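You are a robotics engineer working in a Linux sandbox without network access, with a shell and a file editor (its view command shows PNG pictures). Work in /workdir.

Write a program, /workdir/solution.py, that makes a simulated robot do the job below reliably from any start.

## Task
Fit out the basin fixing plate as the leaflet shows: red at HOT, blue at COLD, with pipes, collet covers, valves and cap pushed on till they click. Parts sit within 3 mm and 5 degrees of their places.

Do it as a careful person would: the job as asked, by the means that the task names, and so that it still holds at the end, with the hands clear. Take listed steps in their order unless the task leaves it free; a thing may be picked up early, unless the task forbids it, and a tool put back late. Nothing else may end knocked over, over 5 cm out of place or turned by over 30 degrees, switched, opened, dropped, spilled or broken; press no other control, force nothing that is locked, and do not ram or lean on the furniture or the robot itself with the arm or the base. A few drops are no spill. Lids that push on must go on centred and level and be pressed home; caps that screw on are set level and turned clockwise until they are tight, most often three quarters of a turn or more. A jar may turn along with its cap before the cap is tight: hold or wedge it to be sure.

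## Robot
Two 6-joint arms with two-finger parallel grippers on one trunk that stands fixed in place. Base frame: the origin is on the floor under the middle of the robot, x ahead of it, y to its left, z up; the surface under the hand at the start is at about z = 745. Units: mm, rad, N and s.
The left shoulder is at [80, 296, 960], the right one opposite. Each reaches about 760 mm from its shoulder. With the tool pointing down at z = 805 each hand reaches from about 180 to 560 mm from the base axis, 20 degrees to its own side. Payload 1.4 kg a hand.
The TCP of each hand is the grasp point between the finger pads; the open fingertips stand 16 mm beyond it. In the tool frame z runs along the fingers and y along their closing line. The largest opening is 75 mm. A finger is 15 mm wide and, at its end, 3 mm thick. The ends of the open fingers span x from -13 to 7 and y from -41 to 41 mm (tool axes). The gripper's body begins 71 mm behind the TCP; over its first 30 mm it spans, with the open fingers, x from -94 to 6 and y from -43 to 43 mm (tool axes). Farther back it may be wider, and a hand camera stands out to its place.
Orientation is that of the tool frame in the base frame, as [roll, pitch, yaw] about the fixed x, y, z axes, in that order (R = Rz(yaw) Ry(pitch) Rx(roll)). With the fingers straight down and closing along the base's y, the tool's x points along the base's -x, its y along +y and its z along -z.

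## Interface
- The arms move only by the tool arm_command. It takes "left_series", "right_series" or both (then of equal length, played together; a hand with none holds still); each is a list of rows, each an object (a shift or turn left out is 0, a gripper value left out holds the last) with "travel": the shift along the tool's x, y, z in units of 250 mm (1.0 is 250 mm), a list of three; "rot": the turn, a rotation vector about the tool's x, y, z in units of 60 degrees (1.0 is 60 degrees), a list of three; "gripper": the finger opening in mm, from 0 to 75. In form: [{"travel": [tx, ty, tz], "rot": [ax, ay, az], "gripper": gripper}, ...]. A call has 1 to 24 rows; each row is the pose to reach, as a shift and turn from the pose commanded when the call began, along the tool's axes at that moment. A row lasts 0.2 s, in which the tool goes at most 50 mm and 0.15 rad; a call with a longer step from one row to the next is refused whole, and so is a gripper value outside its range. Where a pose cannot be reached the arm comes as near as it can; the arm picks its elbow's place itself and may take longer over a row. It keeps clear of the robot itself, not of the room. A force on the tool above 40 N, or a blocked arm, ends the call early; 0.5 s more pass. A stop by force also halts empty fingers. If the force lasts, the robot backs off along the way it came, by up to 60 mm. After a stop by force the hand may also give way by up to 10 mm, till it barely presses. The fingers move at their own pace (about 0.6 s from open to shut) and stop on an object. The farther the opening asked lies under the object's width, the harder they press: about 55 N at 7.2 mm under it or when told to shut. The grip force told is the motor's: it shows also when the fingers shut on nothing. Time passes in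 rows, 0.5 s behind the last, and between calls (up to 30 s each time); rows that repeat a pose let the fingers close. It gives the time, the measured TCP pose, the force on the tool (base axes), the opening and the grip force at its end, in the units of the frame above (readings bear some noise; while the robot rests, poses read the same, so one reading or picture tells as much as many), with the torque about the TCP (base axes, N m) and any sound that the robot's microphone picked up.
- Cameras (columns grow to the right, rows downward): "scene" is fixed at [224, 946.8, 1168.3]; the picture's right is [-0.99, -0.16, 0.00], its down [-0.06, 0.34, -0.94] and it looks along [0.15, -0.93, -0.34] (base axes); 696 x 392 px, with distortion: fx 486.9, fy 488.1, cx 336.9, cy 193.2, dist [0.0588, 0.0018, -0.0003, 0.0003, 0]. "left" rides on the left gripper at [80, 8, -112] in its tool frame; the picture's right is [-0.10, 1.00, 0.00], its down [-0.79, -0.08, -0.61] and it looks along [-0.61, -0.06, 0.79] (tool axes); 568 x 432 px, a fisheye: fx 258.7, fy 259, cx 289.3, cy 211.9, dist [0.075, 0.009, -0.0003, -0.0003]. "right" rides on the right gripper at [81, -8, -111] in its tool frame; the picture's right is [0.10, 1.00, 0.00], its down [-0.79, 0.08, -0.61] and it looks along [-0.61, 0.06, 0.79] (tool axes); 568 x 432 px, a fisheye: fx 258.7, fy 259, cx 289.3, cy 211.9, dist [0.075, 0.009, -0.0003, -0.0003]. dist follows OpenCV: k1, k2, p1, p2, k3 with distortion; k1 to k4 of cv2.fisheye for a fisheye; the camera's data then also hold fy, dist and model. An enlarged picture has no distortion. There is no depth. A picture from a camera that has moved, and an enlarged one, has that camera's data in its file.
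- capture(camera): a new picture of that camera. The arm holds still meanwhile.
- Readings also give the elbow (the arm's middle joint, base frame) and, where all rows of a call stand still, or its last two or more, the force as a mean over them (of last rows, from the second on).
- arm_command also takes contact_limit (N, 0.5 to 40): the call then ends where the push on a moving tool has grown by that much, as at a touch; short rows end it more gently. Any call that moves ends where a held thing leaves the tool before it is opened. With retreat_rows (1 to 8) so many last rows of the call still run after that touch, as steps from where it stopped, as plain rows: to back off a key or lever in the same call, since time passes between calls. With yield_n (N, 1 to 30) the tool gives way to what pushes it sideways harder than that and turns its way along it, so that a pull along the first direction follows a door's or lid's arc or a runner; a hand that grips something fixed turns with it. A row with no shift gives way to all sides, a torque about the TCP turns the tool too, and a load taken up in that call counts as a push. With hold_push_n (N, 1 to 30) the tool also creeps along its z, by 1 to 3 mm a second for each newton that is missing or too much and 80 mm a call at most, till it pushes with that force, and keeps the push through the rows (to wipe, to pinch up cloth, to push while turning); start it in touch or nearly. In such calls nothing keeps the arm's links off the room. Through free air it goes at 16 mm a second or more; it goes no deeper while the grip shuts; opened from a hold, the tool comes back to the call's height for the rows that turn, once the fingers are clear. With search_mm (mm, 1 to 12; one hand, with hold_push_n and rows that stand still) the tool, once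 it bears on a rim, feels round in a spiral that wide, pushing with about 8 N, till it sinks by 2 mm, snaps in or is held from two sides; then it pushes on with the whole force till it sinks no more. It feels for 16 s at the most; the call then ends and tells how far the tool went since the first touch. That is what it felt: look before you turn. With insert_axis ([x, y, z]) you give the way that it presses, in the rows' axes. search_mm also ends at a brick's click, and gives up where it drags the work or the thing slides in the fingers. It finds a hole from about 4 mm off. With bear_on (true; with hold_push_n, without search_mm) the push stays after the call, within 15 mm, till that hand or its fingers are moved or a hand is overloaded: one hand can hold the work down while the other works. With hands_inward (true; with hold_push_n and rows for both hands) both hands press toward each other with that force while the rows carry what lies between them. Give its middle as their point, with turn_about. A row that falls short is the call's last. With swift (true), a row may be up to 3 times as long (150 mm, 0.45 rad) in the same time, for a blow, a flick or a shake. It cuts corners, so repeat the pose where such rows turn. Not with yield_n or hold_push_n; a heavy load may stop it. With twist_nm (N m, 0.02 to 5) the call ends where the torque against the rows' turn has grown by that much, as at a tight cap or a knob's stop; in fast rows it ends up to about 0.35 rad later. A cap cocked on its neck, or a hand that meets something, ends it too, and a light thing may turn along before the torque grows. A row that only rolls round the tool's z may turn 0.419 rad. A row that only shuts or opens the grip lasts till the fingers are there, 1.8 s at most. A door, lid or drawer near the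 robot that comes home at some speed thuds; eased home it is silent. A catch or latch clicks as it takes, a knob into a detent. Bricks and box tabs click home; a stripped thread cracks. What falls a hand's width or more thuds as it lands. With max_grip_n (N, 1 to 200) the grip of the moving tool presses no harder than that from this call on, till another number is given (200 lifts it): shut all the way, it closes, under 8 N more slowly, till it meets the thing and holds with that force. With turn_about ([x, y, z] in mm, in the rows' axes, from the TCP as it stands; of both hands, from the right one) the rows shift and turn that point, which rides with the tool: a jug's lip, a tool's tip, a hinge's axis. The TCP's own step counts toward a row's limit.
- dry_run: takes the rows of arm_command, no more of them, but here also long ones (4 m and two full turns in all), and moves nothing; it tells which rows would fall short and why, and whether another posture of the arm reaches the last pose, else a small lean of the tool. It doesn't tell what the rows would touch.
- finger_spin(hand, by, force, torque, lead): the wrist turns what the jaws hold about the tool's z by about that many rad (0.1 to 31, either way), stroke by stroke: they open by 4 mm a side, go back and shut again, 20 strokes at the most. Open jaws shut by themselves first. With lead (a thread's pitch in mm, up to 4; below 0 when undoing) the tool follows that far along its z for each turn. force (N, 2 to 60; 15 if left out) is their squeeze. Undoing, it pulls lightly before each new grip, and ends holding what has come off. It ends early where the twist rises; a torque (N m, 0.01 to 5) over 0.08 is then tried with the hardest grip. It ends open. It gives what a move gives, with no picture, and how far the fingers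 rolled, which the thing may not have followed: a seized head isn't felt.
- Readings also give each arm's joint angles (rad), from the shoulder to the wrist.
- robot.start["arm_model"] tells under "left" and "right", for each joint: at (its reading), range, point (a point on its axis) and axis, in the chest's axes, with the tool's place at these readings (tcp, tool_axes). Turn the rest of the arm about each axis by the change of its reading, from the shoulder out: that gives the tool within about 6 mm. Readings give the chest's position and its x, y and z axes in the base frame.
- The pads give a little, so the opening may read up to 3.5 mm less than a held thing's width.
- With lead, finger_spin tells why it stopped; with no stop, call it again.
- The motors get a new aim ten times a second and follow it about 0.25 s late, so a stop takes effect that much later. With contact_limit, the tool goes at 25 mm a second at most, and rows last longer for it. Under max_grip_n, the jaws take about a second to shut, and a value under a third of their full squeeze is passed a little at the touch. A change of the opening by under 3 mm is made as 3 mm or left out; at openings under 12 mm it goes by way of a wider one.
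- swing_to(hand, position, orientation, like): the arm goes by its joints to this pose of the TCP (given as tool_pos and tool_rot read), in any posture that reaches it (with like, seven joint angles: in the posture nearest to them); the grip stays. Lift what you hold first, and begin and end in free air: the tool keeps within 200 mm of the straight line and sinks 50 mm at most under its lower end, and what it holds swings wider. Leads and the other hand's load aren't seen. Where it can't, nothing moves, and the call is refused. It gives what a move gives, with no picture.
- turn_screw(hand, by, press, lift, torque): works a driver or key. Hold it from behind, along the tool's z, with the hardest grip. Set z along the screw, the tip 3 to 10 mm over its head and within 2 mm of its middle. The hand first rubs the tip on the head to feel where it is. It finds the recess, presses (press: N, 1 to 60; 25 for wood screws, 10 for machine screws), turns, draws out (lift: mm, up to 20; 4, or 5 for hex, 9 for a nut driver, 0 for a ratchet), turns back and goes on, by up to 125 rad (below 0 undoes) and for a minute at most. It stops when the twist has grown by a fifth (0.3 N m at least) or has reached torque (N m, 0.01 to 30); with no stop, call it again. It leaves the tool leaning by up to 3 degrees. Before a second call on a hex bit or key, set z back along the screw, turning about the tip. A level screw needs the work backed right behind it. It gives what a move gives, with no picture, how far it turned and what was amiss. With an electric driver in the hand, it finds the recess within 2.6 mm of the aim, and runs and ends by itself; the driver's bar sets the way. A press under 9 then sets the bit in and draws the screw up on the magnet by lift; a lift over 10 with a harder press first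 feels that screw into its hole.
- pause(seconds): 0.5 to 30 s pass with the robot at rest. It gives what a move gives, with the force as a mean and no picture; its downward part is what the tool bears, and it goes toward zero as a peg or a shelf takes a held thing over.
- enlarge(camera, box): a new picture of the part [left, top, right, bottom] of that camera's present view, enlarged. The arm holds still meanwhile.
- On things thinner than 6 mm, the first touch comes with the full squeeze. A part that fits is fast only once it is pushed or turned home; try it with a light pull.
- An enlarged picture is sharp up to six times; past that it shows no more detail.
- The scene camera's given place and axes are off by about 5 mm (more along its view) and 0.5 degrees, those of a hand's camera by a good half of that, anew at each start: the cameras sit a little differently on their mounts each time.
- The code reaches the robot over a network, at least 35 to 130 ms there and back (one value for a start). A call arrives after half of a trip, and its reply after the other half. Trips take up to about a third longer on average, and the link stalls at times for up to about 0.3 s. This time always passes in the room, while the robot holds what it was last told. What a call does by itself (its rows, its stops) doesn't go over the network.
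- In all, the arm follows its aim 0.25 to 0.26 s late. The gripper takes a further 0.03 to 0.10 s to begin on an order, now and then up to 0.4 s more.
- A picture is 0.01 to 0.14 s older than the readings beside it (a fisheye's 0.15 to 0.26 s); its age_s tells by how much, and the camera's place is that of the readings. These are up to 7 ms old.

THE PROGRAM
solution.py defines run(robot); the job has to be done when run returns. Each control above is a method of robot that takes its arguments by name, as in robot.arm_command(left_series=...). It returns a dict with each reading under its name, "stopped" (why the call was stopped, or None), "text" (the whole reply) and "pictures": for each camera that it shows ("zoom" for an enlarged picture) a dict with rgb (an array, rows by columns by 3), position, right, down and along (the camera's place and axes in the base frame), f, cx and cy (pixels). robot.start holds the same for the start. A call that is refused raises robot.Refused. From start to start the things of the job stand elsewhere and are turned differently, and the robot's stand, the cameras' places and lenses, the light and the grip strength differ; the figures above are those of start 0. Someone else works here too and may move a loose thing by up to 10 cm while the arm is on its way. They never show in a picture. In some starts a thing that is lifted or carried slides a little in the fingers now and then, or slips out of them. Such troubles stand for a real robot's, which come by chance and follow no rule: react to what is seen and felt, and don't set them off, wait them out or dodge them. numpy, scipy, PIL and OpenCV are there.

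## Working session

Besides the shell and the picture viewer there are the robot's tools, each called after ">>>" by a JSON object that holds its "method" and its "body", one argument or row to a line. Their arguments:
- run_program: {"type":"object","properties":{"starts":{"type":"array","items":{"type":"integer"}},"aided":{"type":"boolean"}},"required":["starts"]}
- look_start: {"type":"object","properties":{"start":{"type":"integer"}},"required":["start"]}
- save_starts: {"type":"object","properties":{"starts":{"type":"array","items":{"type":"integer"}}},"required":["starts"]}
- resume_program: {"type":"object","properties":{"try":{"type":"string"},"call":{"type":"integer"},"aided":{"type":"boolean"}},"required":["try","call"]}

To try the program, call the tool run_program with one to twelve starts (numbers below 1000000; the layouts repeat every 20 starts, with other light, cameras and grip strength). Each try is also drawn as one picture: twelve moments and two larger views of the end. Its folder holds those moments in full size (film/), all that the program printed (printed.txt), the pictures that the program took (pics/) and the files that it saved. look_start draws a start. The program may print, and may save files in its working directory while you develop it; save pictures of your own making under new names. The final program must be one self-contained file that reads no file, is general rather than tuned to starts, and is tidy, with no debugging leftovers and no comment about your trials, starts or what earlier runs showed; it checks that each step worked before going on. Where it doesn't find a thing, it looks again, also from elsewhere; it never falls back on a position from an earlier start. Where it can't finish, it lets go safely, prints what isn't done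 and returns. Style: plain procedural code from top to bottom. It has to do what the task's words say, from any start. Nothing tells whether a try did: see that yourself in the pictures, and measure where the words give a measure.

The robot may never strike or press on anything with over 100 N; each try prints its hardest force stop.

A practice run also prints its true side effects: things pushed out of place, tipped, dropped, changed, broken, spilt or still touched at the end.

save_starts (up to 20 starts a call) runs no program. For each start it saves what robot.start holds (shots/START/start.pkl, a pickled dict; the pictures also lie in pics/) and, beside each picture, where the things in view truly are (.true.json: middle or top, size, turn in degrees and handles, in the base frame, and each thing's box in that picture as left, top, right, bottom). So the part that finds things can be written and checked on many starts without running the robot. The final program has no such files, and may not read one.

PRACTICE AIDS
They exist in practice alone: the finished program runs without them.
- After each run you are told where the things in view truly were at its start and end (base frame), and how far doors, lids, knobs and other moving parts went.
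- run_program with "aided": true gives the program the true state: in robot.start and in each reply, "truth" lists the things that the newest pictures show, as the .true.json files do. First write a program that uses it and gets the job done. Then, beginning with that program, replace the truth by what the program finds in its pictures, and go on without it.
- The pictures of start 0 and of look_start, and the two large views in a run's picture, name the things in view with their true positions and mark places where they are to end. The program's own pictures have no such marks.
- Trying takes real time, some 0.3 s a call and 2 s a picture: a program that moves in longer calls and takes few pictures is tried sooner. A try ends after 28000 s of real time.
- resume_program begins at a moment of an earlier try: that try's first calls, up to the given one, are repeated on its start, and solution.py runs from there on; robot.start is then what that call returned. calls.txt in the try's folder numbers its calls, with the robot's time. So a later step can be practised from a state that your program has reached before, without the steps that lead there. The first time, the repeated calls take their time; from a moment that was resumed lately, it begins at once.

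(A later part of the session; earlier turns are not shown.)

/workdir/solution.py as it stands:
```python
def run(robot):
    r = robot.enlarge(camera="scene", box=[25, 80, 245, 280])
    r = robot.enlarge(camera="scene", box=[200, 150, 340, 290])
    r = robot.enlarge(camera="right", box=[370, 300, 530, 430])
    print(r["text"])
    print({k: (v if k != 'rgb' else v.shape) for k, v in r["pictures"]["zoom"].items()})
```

>>> {"method": "run_program", "body": {
  "starts": [0]
}}

```text
start 0: the program ran to its end; ended at 0 s after 3 calls; force stops 0; side effects: none; picture: runs/002_start0/film.png
truly, at the start (base frame, mm): chrome pipe rose middle [493.0, 310.0, 763.0], turned -81.0 degrees; chrome pipe rose middle [408.0, 193.0, 763.0], turned -177.0 degrees; moisture board patch middle [590.0, 360.0, 779.0], turned -90.0 degrees; waste pipe collar middle [441.0, -110.0, 762.0], turned 96.0 degrees; hot tail pipe middle [480.0, 260.0, 807.0], turned -90.0 degrees; hot collet cover middle [461.0, -200.0, 762.0], turned -144.0 degrees; hot stop valve middle [347.0, 352.0, 763.0], turned -94.0 degrees; cold tail pipe middle [595.0, -120.0, 807.0], turned -90.0 degrees; cold collet cover middle [298.0, 201.0, 750.0], turned -66.0 degrees; cold stop valve middle [504.0, -308.0, 771.0], turned -58.0 degrees; waste tail pipe middle [608.0, -161.0, 773.0], turned -116.0 degrees; waste test cap middle [567.0, -249.0, 767.0], turned 144.0 degrees; basin fixing plate middle [530.0, 70.0, 798.0], turned -90.0 degrees; basin tails board middle [510.0, 70.0, 762.0], turned -90.0 degrees
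truly, at the end (base frame, mm): chrome pipe rose middle [493.0, 310.0, 763.0], turned -81.0 degrees; chrome pipe rose middle [408.0, 193.0, 763.0], turned -177.0 degrees; moisture board patch middle [590.0, 360.0, 779.0], turned -90.0 degrees; waste pipe collar middle [441.0, -110.0, 762.0], turned 96.0 degrees; hot tail pipe middle [480.0, 260.0, 807.0], turned -90.0 degrees; hot collet cover middle [461.0, -200.0, 762.0], turned -144.0 degrees; hot stop valve middle [347.0, 352.0, 763.0], turned -94.0 degrees; cold tail pipe middle [595.0, -120.0, 807.0], turned -90.0 degrees; cold collet cover middle [298.0, 201.0, 750.0], turned -66.0 degrees; cold stop valve middle [504.0, -308.0, 771.0], turned -58.0 degrees; waste tail pipe middle [608.0, -161.0, 773.0], turned -116.0 degrees; waste test cap middle [567.0, -249.0, 767.0], turned 144.0 degrees; basin fixing plate middle [530.0, 70.0, 798.0], turned -90.0 degrees; basin tails board middle [510.0, 70.0, 762.0], turned -90.0 degrees
1.21 times; it has an f, cx and cy of its own
{'position': array([ 203.9, -438.9, 1091.5]), 'right': array([-0.086 ,  0.9962, -0.0061]), 'down': array([0.7925, 0.0721, 0.6056]), 'along': array([ 0.6038,  0.0472, -0.7957]), 'f': 313.0, 'cx': -103.5, 'cy': -103.5, 'age_s': 0.181, 'rgb': (568, 568, 3)}
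```

```bash
cd /workdir; ls -R runs/002_start0; cat runs/002_start0/printed.txt; cat runs/002_start0/calls.txt; cat runs/002_start0/pics/*zoom*.json
```

```text
runs/002_start0:
calls.txt
film
film.png
pics
printed.txt
solution.py

runs/002_start0/film:
00_0s.png
01_0s.png
02_0s.png
03_0s.png
04_0s.png
05_0s.png
06_0s.png
07_0s.png
08_0s.png
09_0s.png
10_0s.png
11_0s.png

runs/002_start0/pics:
000_left.json
000_left.png
000_right.json
000_right.png
000_scene.json
000_scene.png
001_zoom.json
001_zoom.png
002_zoom.json
002_zoom.png
003_zoom.json
003_zoom.png
1.21 times; it has an f, cx and cy of its own
{'position': array([ 203.9, -438.9, 1091.5]), 'right': array([-0.086 ,  0.9962, -0.0061]), 'down': array([0.7925, 0.0721, 0.6056]), 'along': array([ 0.6038,  0.0472, -0.7957]), 'f': 313.0, 'cx': -103.5, 'cy': -103.5, 'age_s': 0.181, 'rgb': (568, 568, 3)}
1 0.1 s enlarge
2 0.3 s enlarge
3 0.4 s enlarge
{"position": [224.0, 946.8, 1168.3], "right": [-0.9867, -0.1625, 0.0], "down": [-0.0554, 0.3365, -0.94], "along": [0.1528, -0.9275, -0.341], "f": 954.8, "cx": 690.2, "cy": 220.1, "age_s": 0.07}{"position": [224.0, 946.8, 1168.3], "right": [-0.9867, -0.1625, 0.0], "down": [-0.0554, 0.3365, -0.94], "along": [0.1528, -0.9275, -0.341], "f": 1360.2, "cx": 534.0, "cy": 120.1, "age_s": 0.086}{"position": [203.9, -438.9, 1091.5], "right": [-0.086, 0.9962, -0.0061], "down": [0.7925, 0.0721, 0.6056], "along": [0.6038, 0.0472, -0.7957], "f": 313.0, "cx": -103.5, "cy": -103.5, "age_s": 0.181}
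```

View /workdir/runs/002_start0/pics/001_zoom.png

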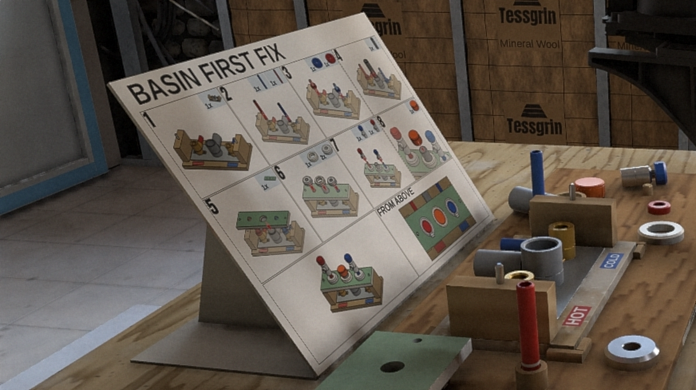

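View /workdir/runs/002_start0/pics/002_zoom.png

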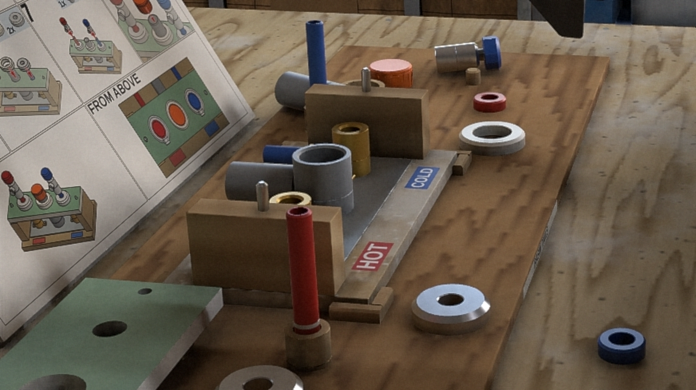

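View /workdir/runs/002_start0/pics/003_zoom.png

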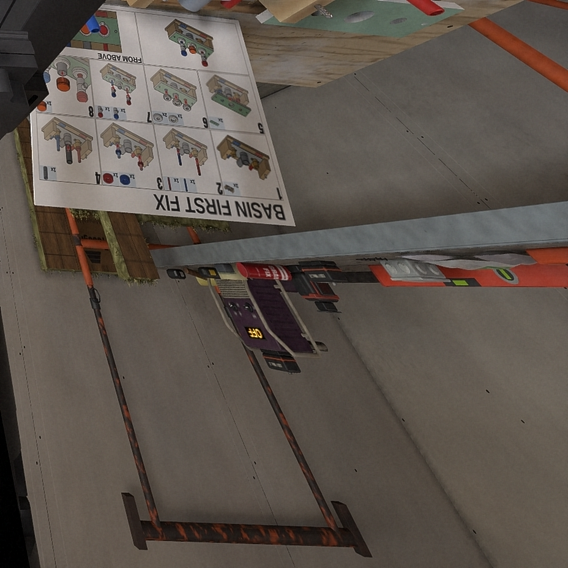

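View /workdir/runs/002_start0/film.png

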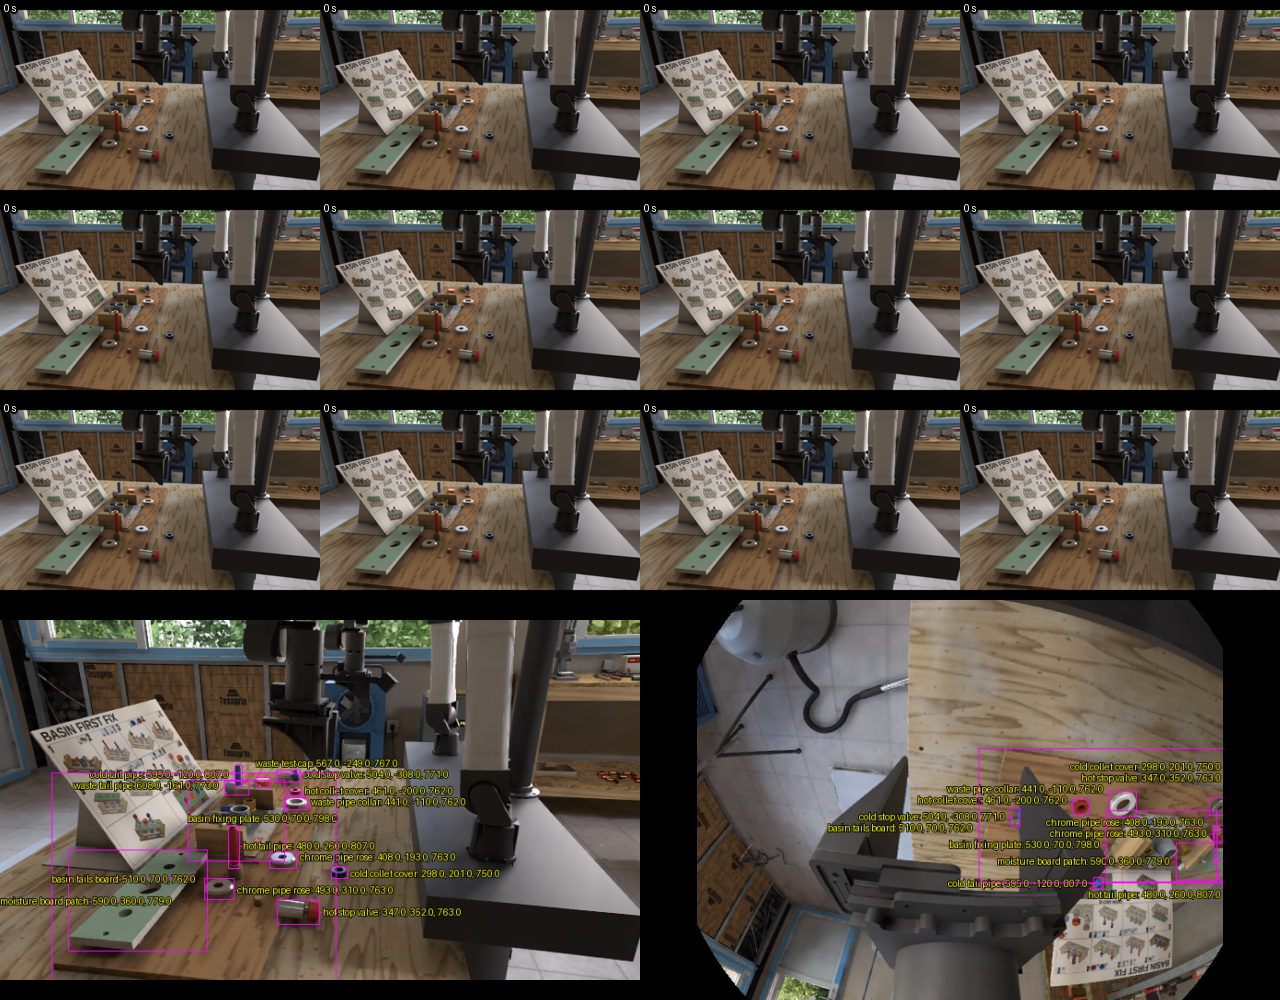

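```bash
cd /workdir; mkdir -p dev; cat > dev/base.py <<'EOF'
import numpy as np, cv2, time
from scipy.spatial.transform import Rotation as Rot

def rpy(r):
    return Rot.from_euler('xyz', r).as_matrix()
DOWN = np.array([[-1,0,0],[0,1,0],[0,0,-1.]])
def Rz(a): return Rot.from_euler('z', a).as_matrix()
def Ry(a): return Rot.from_euler('y', a).as_matrix()
def Rx(a): return Rot.from_euler('x', a).as_matrix()

class Arm:
    def __init__(s, robot, hand):
        s.robot=robot; s.hand=hand; s.r=robot.start
        s.p=np.array(s.r[hand+'_tool_pos']); s.R=rpy(s.r[hand+'_tool_rot'])
    def pose(s):
        return np.array(s.r[s.hand+'_tool_pos']), rpy(s.r[s.hand+'_tool_rot'])
    def move(s, p, R, grip=None, step=40, **kw):
        p=np.array(p,float)
        while True:
            d=s.R.T@(p-s.p); w=Rot.from_matrix(s.R.T@R).as_rotvec()
            n=max(1,int(np.ceil(max(np.linalg.norm(d)/step, np.linalg.norm(w)/0.13))))
            m=min(n,24)
            rows=[{"travel":list(d*(i+1)/n/250),"rot":list(w*(i+1)/n/(np.pi/3))} for i in range(m)]
            if grip is not None:
                for r in rows: r["gripper"]=grip
            s.r=s.robot.arm_command(**{s.hand+'_series':rows},**kw)
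            s.p=s.p+s.R@d*m/n; s.R=s.R@Rot.from_rotvec(w*m/n).as_matrix()
            if m==n or s.r['stopped']: return s.r
EOF
cat dev/base.py > solution.py; cat >> solution.py <<'EOF'
def run(robot):
    for b in ([50,110,150,170],[100,90,200,150],[85,150,185,215],[140,125,240,185],[120,170,230,245]):
        robot.enlarge(camera="scene", box=b)
    L=Arm(robot,'left')
    r=L.move([420,150,980],Rz(-0.3)@Ry(-0.3)@DOWN)
    print(r['text']); print(r.keys(), r['pictures'].keys())
    robot.capture(camera='left')
    r=L.move([560,120,1000],Rz(-0.2)@Ry(-1.2)@DOWN)
    print(r['text'])
    r=robot.capture(camera='left')
    r=robot.capture(camera='scene')
    r=robot.enlarge(camera='left',box=[184,20,384,220])
    r=L.move([520,120,1050],Rz(-0.2)@Ry(-1.5)@DOWN)
    print(r['text'])
    r=robot.capture(camera='left')
    r=robot.capture(camera='scene')
    r=robot.enlarge(camera='left',box=[184,20,384,220])
EOF
```

```text
(no output)
```

>>> {"method": "run_program", "body": {
  "starts": [0]
}}

```text
start 0: the program ran to its end; ended at 7 s after 15 calls; force stops 0; side effects: none; picture: runs/003_start0/film.png
truly, at the start (base frame, mm): chrome pipe rose middle [493.0, 310.0, 763.0], turned -81.0 degrees; chrome pipe rose middle [408.0, 193.0, 763.0], turned -177.0 degrees; moisture board patch middle [590.0, 360.0, 779.0], turned -90.0 degrees; waste pipe collar middle [441.0, -110.0, 762.0], turned 96.0 degrees; hot tail pipe middle [480.0, 260.0, 807.0], turned -90.0 degrees; hot collet cover middle [461.0, -200.0, 762.0], turned -144.0 degrees; hot stop valve middle [347.0, 352.0, 763.0], turned -94.0 degrees; cold tail pipe middle [595.0, -120.0, 807.0], turned -90.0 degrees; cold collet cover middle [298.0, 201.0, 750.0], turned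 -66.0 degrees; cold stop valve middle [504.0, -308.0, 771.0], turned -58.0 degrees; waste tail pipe middle [608.0, -161.0, 773.0], turned -116.0 degrees; waste test cap middle [567.0, -249.0, 767.0], turned 144.0 degrees; basin fixing plate middle [530.0, 70.0, 798.0], turned -90.0 degrees; basin tails board middle [510.0, 70.0, 762.0], turned -90.0 degrees
truly, at the end (base frame, mm): chrome pipe rose middle [493.0, 310.0, 763.0], turned -81.0 degrees; chrome pipe rose middle [408.0, 193.0, 763.0], turned -177.0 degrees; moisture board patch middle [590.0, 360.0, 779.0], turned -90.0 degrees; waste pipe collar middle [441.0, -110.0, 762.0], turned 96.0 degrees; hot tail pipe middle [480.0, 260.0, 807.0], turned -90.0 degrees; hot collet cover middle [461.0, -200.0, 762.0], turned -144.0 degrees; hot stop valve middle [347.0, 352.0, 763.0], turned -94.0 degrees; cold tail pipe middle [595.0, -120.0, 807.0], turned -90.0 degrees; cold collet cover middle [298.0, 201.0, 750.0], turned -66.0 degrees; cold stop valve middle [504.0, -308.0, 771.0], turned -58.0 degrees; waste tail pipe middle [608.0, -161.0, 773.0], turned -116.0 degrees; waste test cap middle [567.0, -249.0, 767.0], turned 144.0 degrees; basin fixing plate middle [530.0, 70.0, 798.0], turned -90.0 degrees; basin tails board middle [510.0, 70.0, 762.0], turned -90.0 degrees; basin leaflet middle [773.0, 44.0, 878.0], turned -91.0 degrees
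60.1, 1210.0]
right_tool_pos: [283.9, -433.2, 981.0]
right_tool_rot: [-3.135, -0.007, 3.129]
right_contact_force: [0.6, 0.1, -0.1]
right_ft_torque: [-0.02, 0.01, -0.01]
right_gripper_width: 75.0
right_grip_force: 0.0
right_joint angles: [-0.457, 0.106, 0.0, 1.71, 1.328, 1.58, -0.445]
right_elbow: [103.0, -321.1, 1223.1]
left joints allow a turn about the tool's z of: [2.269, -1.92]
chest position: [-0.0, -0.0, 959.9]
chest axes: [[1.0, 0.0, 0.0], [0.0, 1.0, 0.0], [0.0, 0.0, 1.0]]
dict_keys(['stopped', 'text', 'time_s', 'left_tool_pos', 'left_tool_rot', 'left_contact_force', 'left_ft_torque', 'left_gripper_width', 'left_grip_force', 'left_joint angles', 'left_elbow', 'right_tool_pos', 'right_tool_rot', 'right_contact_force', 'right_ft_torque', 'right_gripper_width', 'right_grip_force', 'right_joint angles', 'right_elbow', "left joints allow a turn about the tool's z of", 'chest position', 'chest axes', 'pictures']) dict_keys([])
time_s: 4.4
left_tool_pos: [554.2, 119.5, 1003.9]
left_tool_rot: [-3.107, 1.173, 2.967]
left_contact_force: [0.7, 0.4, 3.2]
left_ft_torque: [-0.07, 0.14, -0.04]
left_gripper_width: 75.0
left_grip_force: 0.1
left_joint angles: [0.396, 0.243, 0.0, 1.883, -0.15, 1.74, 0.087]
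left_elbow: [136.9, 267.9, 1216.1]
right_tool_pos: [283.9, -433.2, 981.0]
right_tool_rot: [-3.135, -0.007, 3.129]
right_contact_force: [0.3, -0.1, 0.2]
right_ft_torque: [-0.01, -0.02, 0.01]
right_gripper_width: 75.0
right_grip_force: 0.1
right_joint angles: [-0.457, 0.106, 0.0, 1.71, 1.328, 1.58, -0.445]
right_elbow: [103.0, -321.1, 1223.1]
left joints allow a turn about the tool's z of: [2.094, -1.92]
chest position: [-0.0, -0.0, 959.9]
chest axes: [[1.0, 0.0, 0.0], [0.0, 1.0, 0.0], [0.0, 0.0, 1.0]]
time_s: 6.2
left_tool_pos: [521.5, 117.9, 1039.5]
left_tool_rot: [-3.1, 1.454, 2.974]
left_contact_force: [5.7, -1.8, 1.2]
left_ft_torque: [-0.04, 0.12, -0.05]
left_gripper_width: 75.0
left_grip_force: 0.0
left_joint angles: [0.454, 0.075, 0.0, 2.196, -0.579, 1.812, 0.033]
left_elbow: [96.0, 283.1, 1223.0]
right_tool_pos: [283.9, -433.2, 981.0]
right_tool_rot: [-3.135, -0.007, 3.129]
right_contact_force: [0.3, 0.1, -0.1]
right_ft_torque: [-0.01, 0.03, -0.03]
right_gripper_width: 75.0
right_grip_force: 0.1
right_joint angles: [-0.457, 0.106, 0.0, 1.71, 1.328, 1.58, -0.445]
right_elbow: [103.0, -321.1, 1223.1]
left joints allow a turn about the tool's z of: [2.094, -1.92]
chest position: [-0.0, -0.0, 959.9]
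chest axes: [[1.0, 0.0, 0.0], [0.0, 1.0, 0.0], [0.0, 0.0, 1.0]]
```

```bash
cd /workdir; ls runs/003_start0/pics; cat runs/003_start0/calls.txt; cat > dev/mont.py <<'EOF'
import sys, cv2, numpy as np
out=sys.argv[1]; cols=int(sys.argv[2]); fs=sys.argv[3:]
ims=[cv2.imread(f) for f in fs]
h=max(i.shape[0] for i in ims); w=max(i.shape[1] for i in ims)
rows=(len(ims)+cols-1)//cols
M=np.zeros((rows*h,cols*w,3),np.uint8)
for k,(i,f) in enumerate(zip(ims,fs)):
    y,x=k//cols*h,k%cols*w
    M[y:y+i.shape[0],x:x+i.shape[1]]=i
    cv2.putText(M,f.split('/')[-1][:-4] if len(set(g.split('/')[-1] for g in fs))>1 else f.split('/')[1],(x+4,y+14),0,0.45,(0,255,255),1)
cv2.imwrite(out,M)
EOF
python3 dev/mont.py /tmp/m.png 2 runs/003_start0/pics/00[1-5]_zoom.png; python3 dev/mont.py /tmp/m2.png 3 runs/003_start0/pics/00[6-9]*.png runs/003_start0/pics/01*.png
```

```text
000_left.json
000_left.png
000_right.json
000_right.png
000_scene.json
000_scene.png
001_zoom.json
001_zoom.png
002_zoom.json
002_zoom.png
003_zoom.json
003_zoom.png
004_zoom.json
004_zoom.png
005_zoom.json
005_zoom.png
007_left.json
007_left.png
009_left.json
009_left.png
010_scene.json
010_scene.png
011_zoom.json
011_zoom.png
013_left.json
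013_left.png
014_scene.json
014_scene.png
015_zoom.json
015_zoom.png
1 0.1 s enlarge
2 0.3 s enlarge
3 0.4 s enlarge
4 0.6 s enlarge
5 0.8 s enlarge
6 2.2 s arm_command
7 2.4 s capture
8 4.4 s arm_command
9 4.6 s capture
10 4.7 s capture
11 4.9 s enlarge
12 6.2 s arm_command
13 6.3 s capture
14 6.4 s capture
15 6.6 s enlarge
```

View /tmp/m.png

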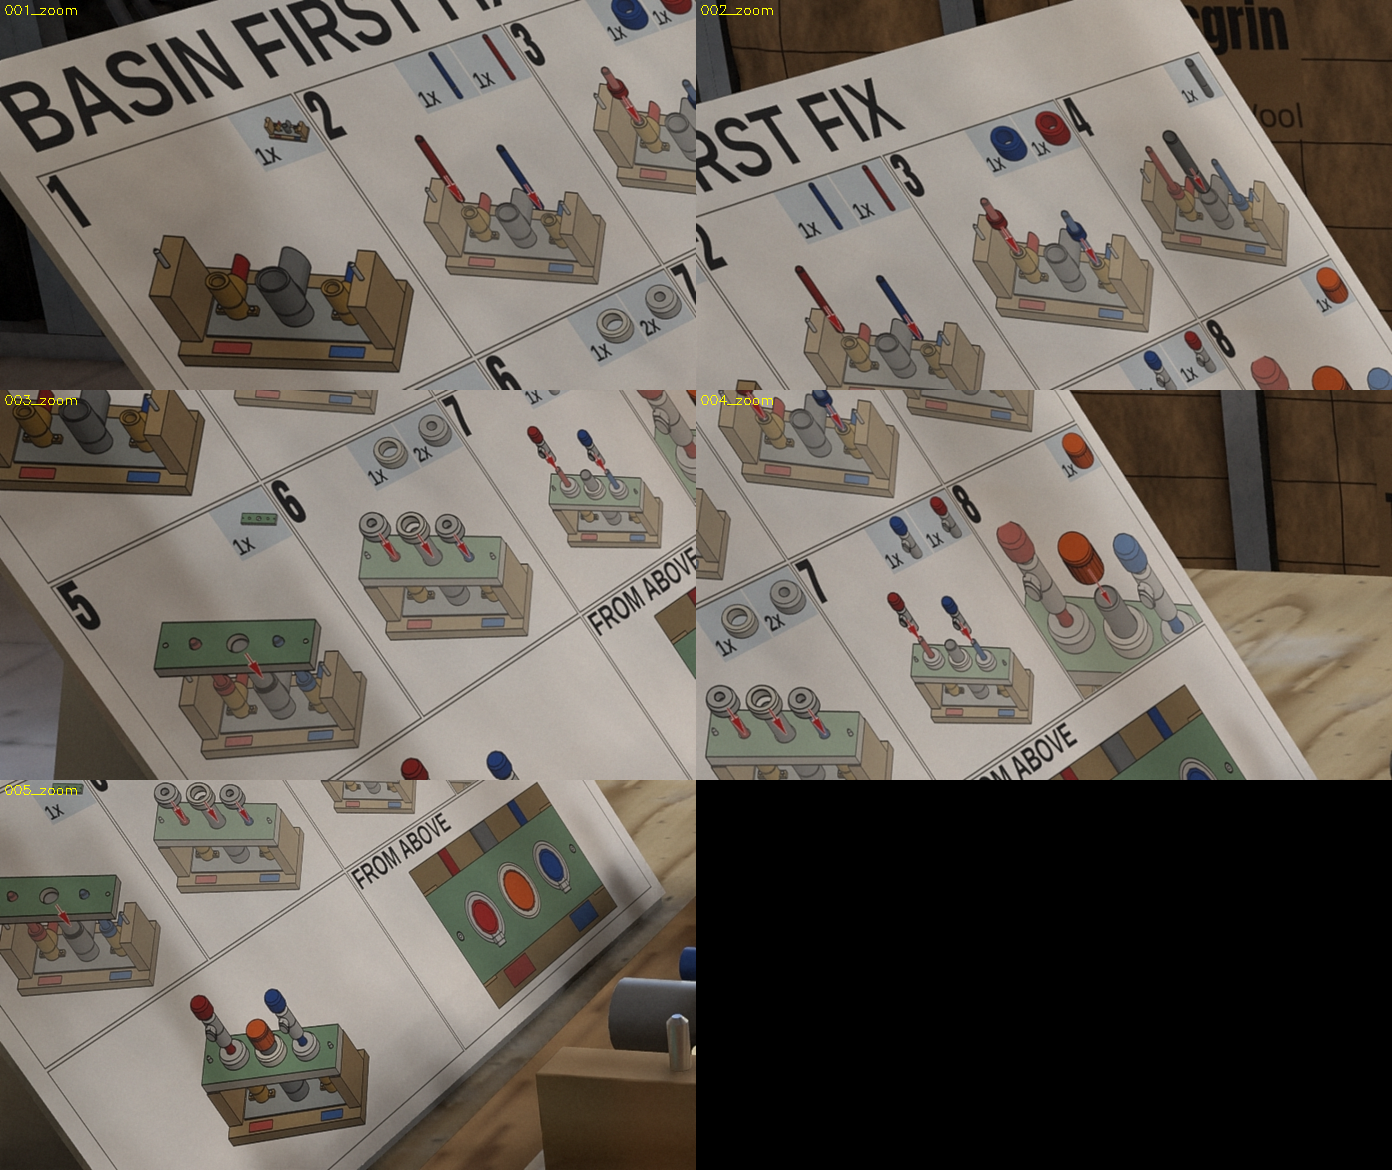

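View /tmp/m2.png

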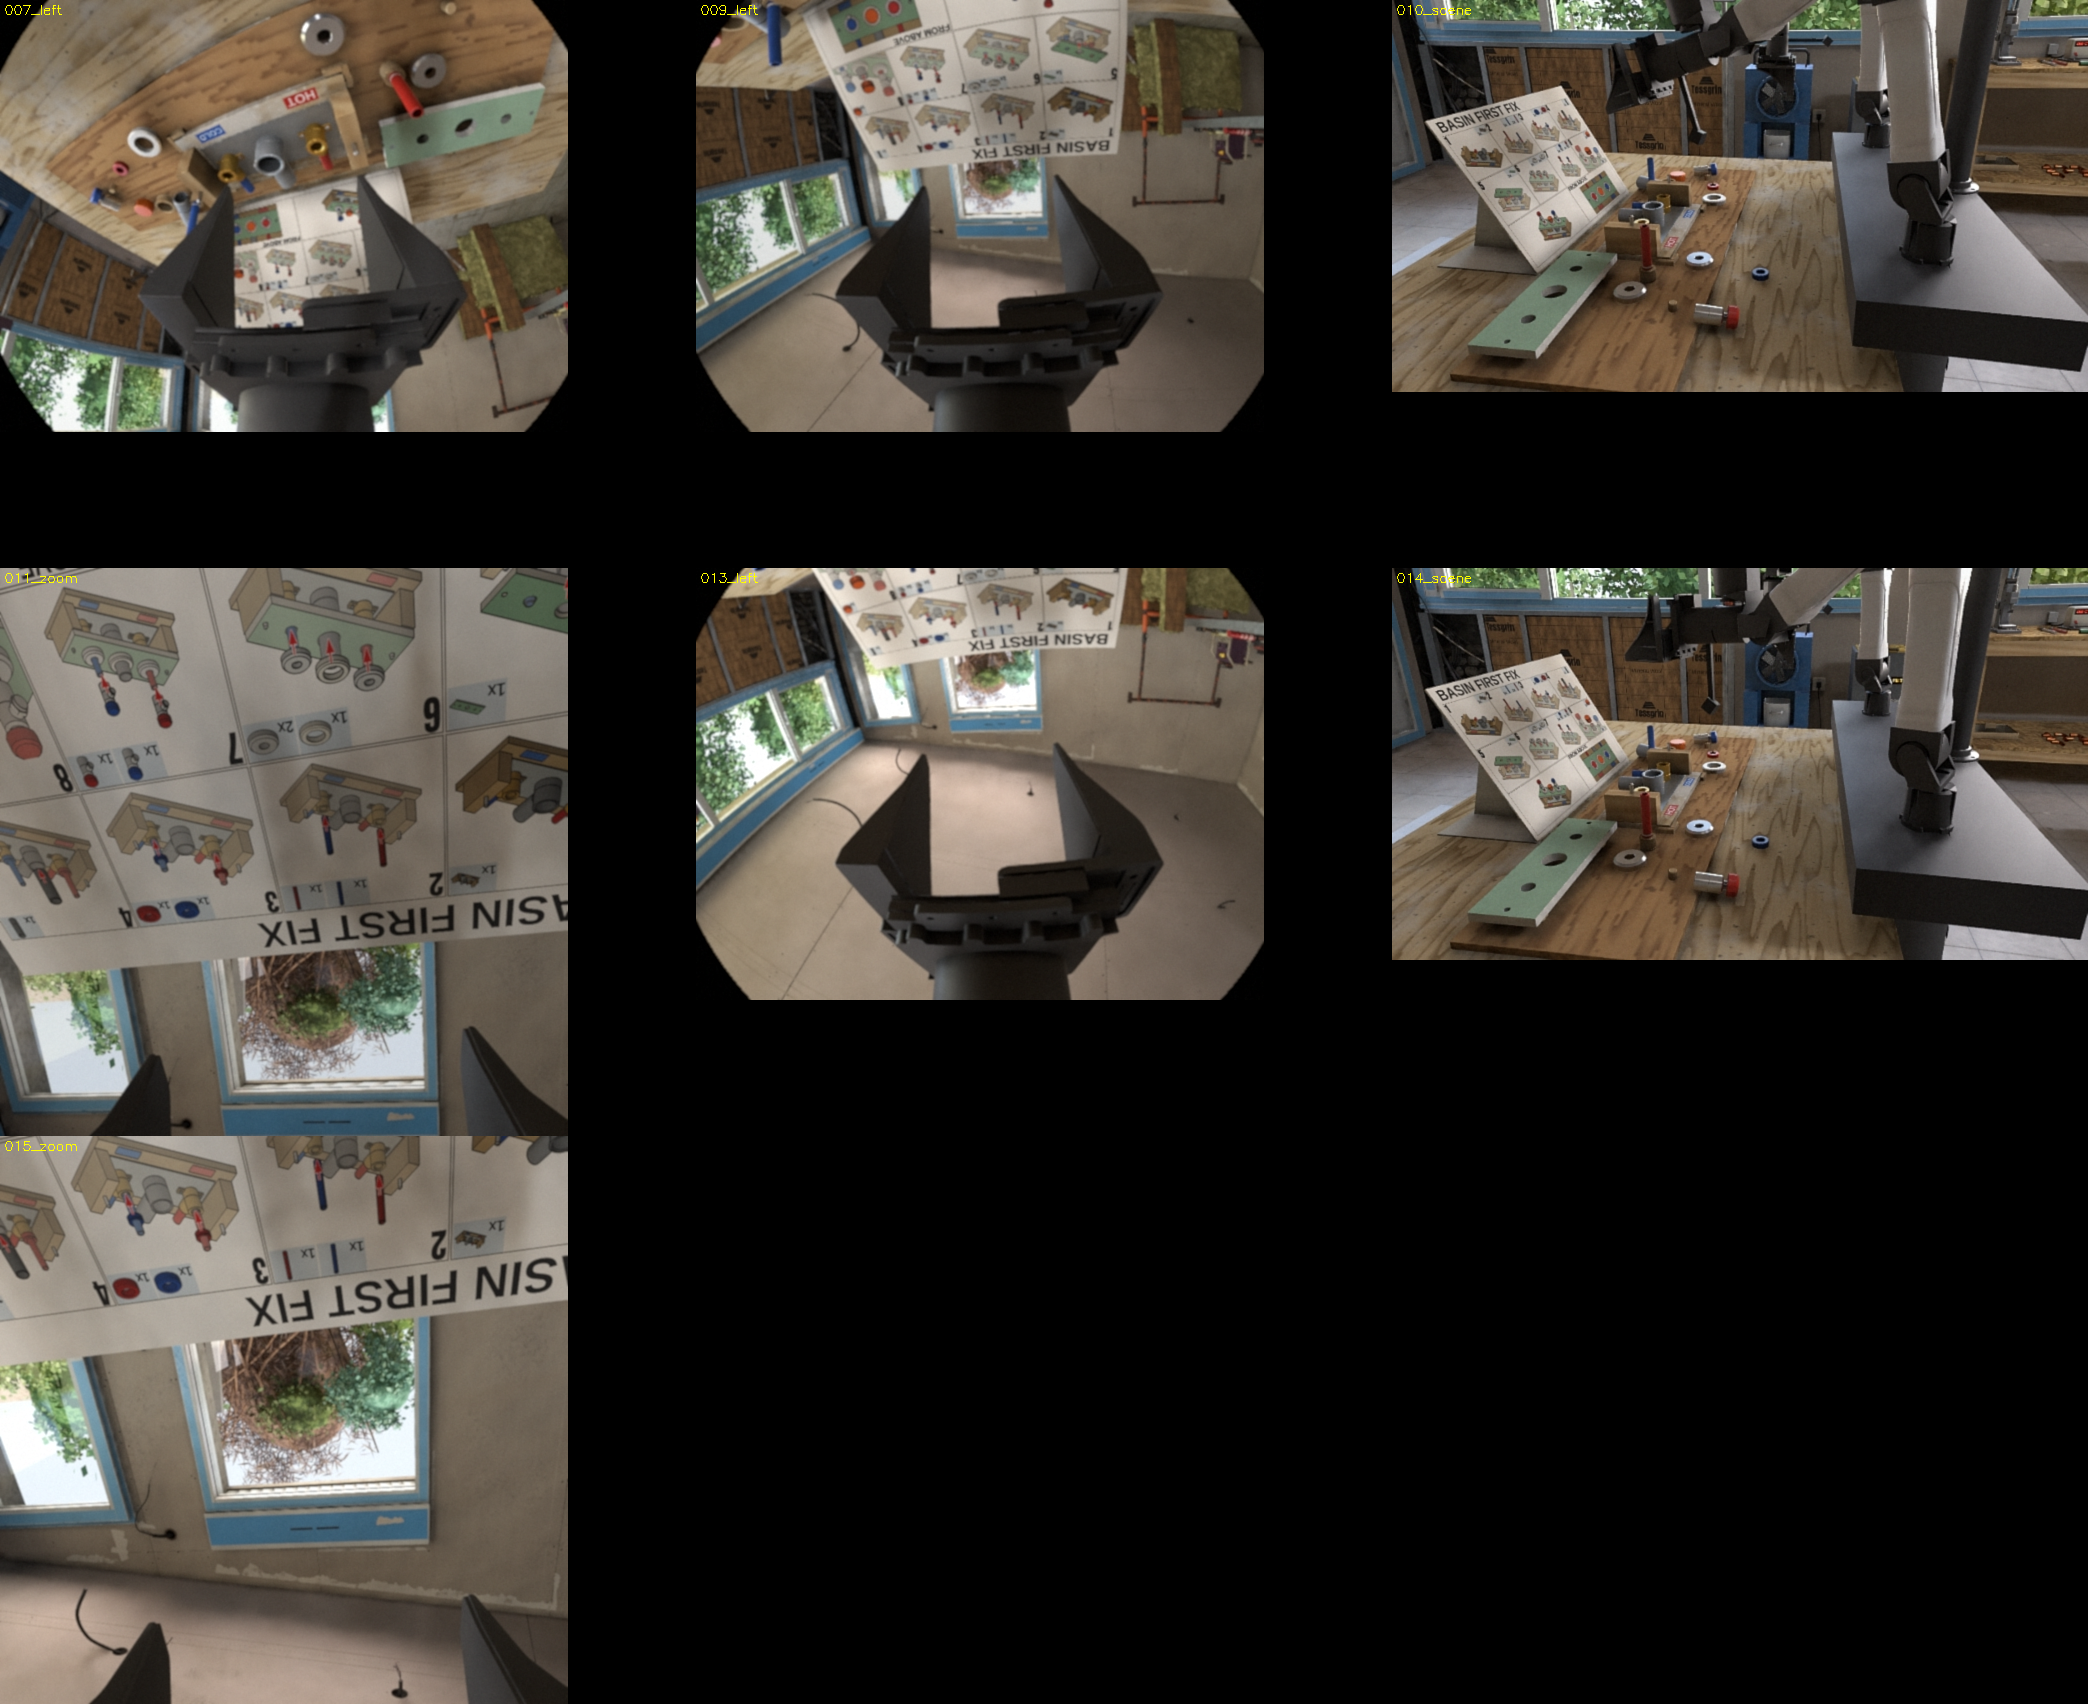

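```bash
cd /workdir
python3 -c "
import pickle,numpy as np
from scipy.spatial.transform import Rotation as Rot
np.set_printoptions(precision=2,suppress=True,linewidth=200)
for s in range(20):
    d=pickle.load(open(f'shots/{s}/start.pkl','rb'))
    P=d['pictures']
    o=[]
    for h in ('left','right'):
        R=Rot.from_euler('xyz',d[h+'_tool_rot']).as_matrix();p=np.array(d[h+'_tool_pos'])
        c=P[h]
        o+= [p.round(0), (R.T@(c['position']-p)).round(1), (R.T@c['along']).round(3), c['f'],c['cx'],c['cy'],c['rgb'].shape[:2]]
    c=P['scene']
    print(s,d['chest position'],c['position'],c['along'],c['f'],c['rgb'].shape[:2]); print('    ',*o)
"; python3 dev/mont.py /tmp/m.png 3 shots/{1,2,5,8,13,17,19,10,14}/pics/000_scene.png
```

```text
0 [-0.0, -0.0, 959.9] [ 224.   946.8 1168.3] [ 0.15 -0.93 -0.34] 486.9 (392, 696)
     [319. 234. 985.] [  79.     8.  -112.4] [-0.61 -0.06  0.79] 258.7 289.3 211.9 (432, 568) [ 284. -433.  981.] [  80.5   -7.5 -110. ] [-0.61  0.06  0.79] 258.7 289.3 211.9 (432, 568)
1 [-0.0, 0.0, 959.9] [ -49.   937.  1761.8] [ 0.35 -0.63 -0.69] 525.6 (392, 696)
     [304. 130. 986.] [  79.2    8.2 -112.7] [-0.61 -0.06  0.79] 258.7 289.3 211.9 (432, 568) [ 304. -135. 1013.] [  79.4   -7.5 -110.8] [-0.61  0.06  0.79] 258.7 289.3 211.9 (432, 568)
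2 [-0.0, -0.1, 959.9] [ 227.3  785.2 1380.9] [ 0.28 -0.76 -0.59] 433.6 (392, 696)
     [ 293.  162. 1021.] [  79.     8.1 -112.6] [-0.61 -0.06  0.79] 258.7 289.3 211.9 (432, 568) [ 276. -442. 1020.] [  79.7   -7.5 -110.6] [-0.61  0.06  0.79] 258.7 289.3 211.9 (432, 568)
3 [-0.0, -0.1, 959.8] [ 155.3 -933.9 1837.6] [ 0.18  0.66 -0.73] 525.6 (392, 696)
     [ 250.  109. 1027.] [  79.1    8.3 -112.7] [-0.61 -0.06  0.79] 258.7 289.3 211.9 (432, 568) [ 252. -477.  983.] [  79.7   -7.4 -110.7] [-0.61  0.06  0.79] 258.7 289.3 211.9 (432, 568)
4 [0.0, -0.0, 960.0] [ -91.7  716.9 1208.5] [ 0.61 -0.71 -0.36] 525.6 (392, 696)
     [337. 207. 984.] [  79.     7.8 -112.7] [-0.61 -0.06  0.79] 258.7 289.3 211.9 (432, 568) [ 271. -450. 1020.] [  79.8   -7.  -111.1] [-0.61  0.06  0.79] 258.7 289.3 211.9 (432, 568)
5 [-0.1, -0.0, 960.0] [ 219.9  488.8 1709.5] [ 0.27 -0.52 -0.81] 407.9 (392, 696)
     [ 273.  447. 1004.] [  79.6    8.1 -112.6] [-0.61 -0.06  0.79] 258.7 289.3 211.9 (432, 568) [ 252. -479. 1023.] [  79.6   -7.5 -110.7] [-0.61  0.06  0.79] 258.7 289.3 211.9 (432, 568)
6 [0.0, 0.3, 960.0] [-160.7 1339.9 1758.1] [ 0.39 -0.75 -0.53] 525.6 (392, 696)
     [310. 122. 985.] [  79.1    8.4 -112.5] [-0.61 -0.06  0.79] 258.7 289.3 211.9 (432, 568) [ 266. -458.  983.] [  79.7   -7.2 -110.8] [-0.61  0.06  0.79] 258.7 289.3 211.9 (432, 568)
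7 [-0.0, 0.1, 959.9] [-272.4  718.1 2318.7] [ 0.39 -0.41 -0.83] 525.6 (392, 696)
     [298. 153. 984.] [  79.1    8.  -112.5] [-0.61 -0.06  0.79] 258.7 289.3 211.9 (432, 568) [ 268. -458.  983.] [  79.7   -7.4 -110.9] [-0.61  0.06  0.79] 258.7 289.3 211.9 (432, 568)
8 [-0.1, -0.1, 960.0] [  85.4 -380.  1723.7] [ 0.33  0.45 -0.83] 477.0 (392, 696)
     [ 288.  169. 1026.] [  78.7    8.2 -112.8] [-0.61 -0.06  0.79] 258.7 289.3 211.9 (432, 568) [ 292. -421.  982.] [  79.5   -7.6 -110.7] [-0.61  0.06  0.79] 258.7 289.3 211.9 (432, 568)
9 [0.1, 0.0, 960.1] [-209.9 1276.3 1837.5] [ 0.37 -0.75 -0.55] 525.6 (392, 696)
     [262.  79. 984.] [  79.2    8.3 -112.8] [-0.61 -0.06  0.79] 258.7 289.3 211.9 (432, 568) [ 243. -488.  982.] [  79.5   -7.6 -111.1] [-0.61  0.06  0.79] 258.7 289.3 211.9 (432, 568)
10 [0.0, -0.0, 960.3] [-159.9  606.  1891.7] [ 0.44 -0.48 -0.76] 525.6 (392, 696)
     [312. 110. 986.] [  79.2    8.2 -112.1] [-0.61 -0.06  0.79] 258.7 289.3 211.9 (432, 568) [ 250. -475.  983.] [  79.7   -7.7 -110.8] [-0.61  0.06  0.79] 258.7 289.3 211.9 (432, 568)
11 [-0.2, 0.3, 959.9] [  110.7 -1146.1  1568.2] [ 0.22  0.81 -0.55] 525.6 (392, 696)
     [318. 106. 985.] [  79.3    8.  -112.2] [-0.61 -0.06  0.79] 258.7 289.3 211.9 (432, 568) [ 330. -215.  985.] [  79.8   -7.4 -110.7] [-0.61  0.06  0.79] 258.7 289.3 211.9 (432, 568)
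12 [0.0, 0.0, 959.9] [  35.4 1046.8 1645. ] [ 0.34 -0.74 -0.58] 525.6 (392, 696)
     [289. 165. 984.] [  79.4    8.4 -112.4] [-0.61 -0.06  0.79] 258.7 289.3 211.9 (432, 568) [ 269. -454.  982.] [  79.7   -7.7 -110.9] [-0.61  0.06  0.79] 258.7 289.3 211.9 (432, 568)
13 [-0.0, 0.1, 960.0] [ 246.8  366.2 1829. ] [ 0.19 -0.27 -0.95] 366.4 (392, 696)
     [328. 221. 983.] [  79.4    8.  -112.8] [-0.61 -0.06  0.79] 258.7 289.3 211.9 (432, 568) [ 289. -418. 1004.] [  79.6   -7.3 -110.9] [-0.61  0.06  0.79] 258.7 289.3 211.9 (432, 568)
14 [0.1, -0.1, 960.0] [-204.7 -922.1 2183.2] [ 0.37  0.55 -0.75] 525.6 (392, 696)
     [ 246.  485. 1021.] [  79.7    8.1 -112.4] [-0.61 -0.06  0.79] 258.7 289.3 211.9 (432, 568) [ 306. -131. 1007.] [  78.4   -7.6 -109.5] [-0.61  0.06  0.79] 258.7 289.3 211.9 (432, 568)
15 [0.0, -0.2, 960.1] [ 204.4  108.5 1845.3] [ 0.21 -0.18 -0.96] 424.4 (392, 696)
     [268.  56. 986.] [  79.3    8.1 -112.3] [-0.61 -0.06  0.79] 258.7 289.3 211.9 (432, 568) [ 289. -165.  984.] [  79.8   -7.5 -110.8] [-0.61  0.06  0.79] 258.7 289.3 211.9 (432, 568)
16 [0.0, 0.2, 959.9] [  88.8  868.5 1402.3] [ 0.34 -0.75 -0.57] 497.4 (392, 696)
     [ 291.  162. 1029.] [  79.1    8.  -112.8] [-0.61 -0.06  0.79] 258.7 289.3 211.9 (432, 568) [ 286. -428. 1016.] [  79.8   -7.5 -110.7] [-0.61  0.06  0.79] 258.7 289.3 211.9 (432, 568)
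17 [0.1, 0.1, 960.0] [  49.5 -367.7 1722.7] [ 0.34  0.32 -0.88] 377.5 (392, 696)
     [269. 459. 983.] [  79.     8.  -112.7] [-0.61 -0.06  0.79] 258.7 289.3 211.9 (432, 568) [ 260. -470.  982.] [  79.6   -7.3 -110.9] [-0.61  0.06  0.79] 258.7 289.3 211.9 (432, 568)
18 [0.2, -0.0, 960.1] [ -240.1 -1096.2  2008.9] [ 0.38  0.66 -0.65] 525.6 (392, 696)
     [293. 267. 984.] [  79.2    7.9 -112.8] [-0.61 -0.06  0.79] 258.7 289.3 211.9 (432, 568) [ 298. -398.  983.] [  79.5   -7.4 -111.1] [-0.61  0.06  0.79] 258.7 289.3 211.9 (432, 568)
19 [0.1, 0.2, 959.9] [   3.8 -560.7 1998.7] [ 0.3   0.45 -0.84] 496.7 (392, 696)
     [221. 509. 982.] [  79.3    8.2 -112.7] [-0.61 -0.06  0.79] 258.7 289.3 211.9 (432, 568) [ 295. -411.  982.] [  79.8   -7.6 -110.7] [-0.61  0.06  0.79] 258.7 289.3 211.9 (432, 568)
```

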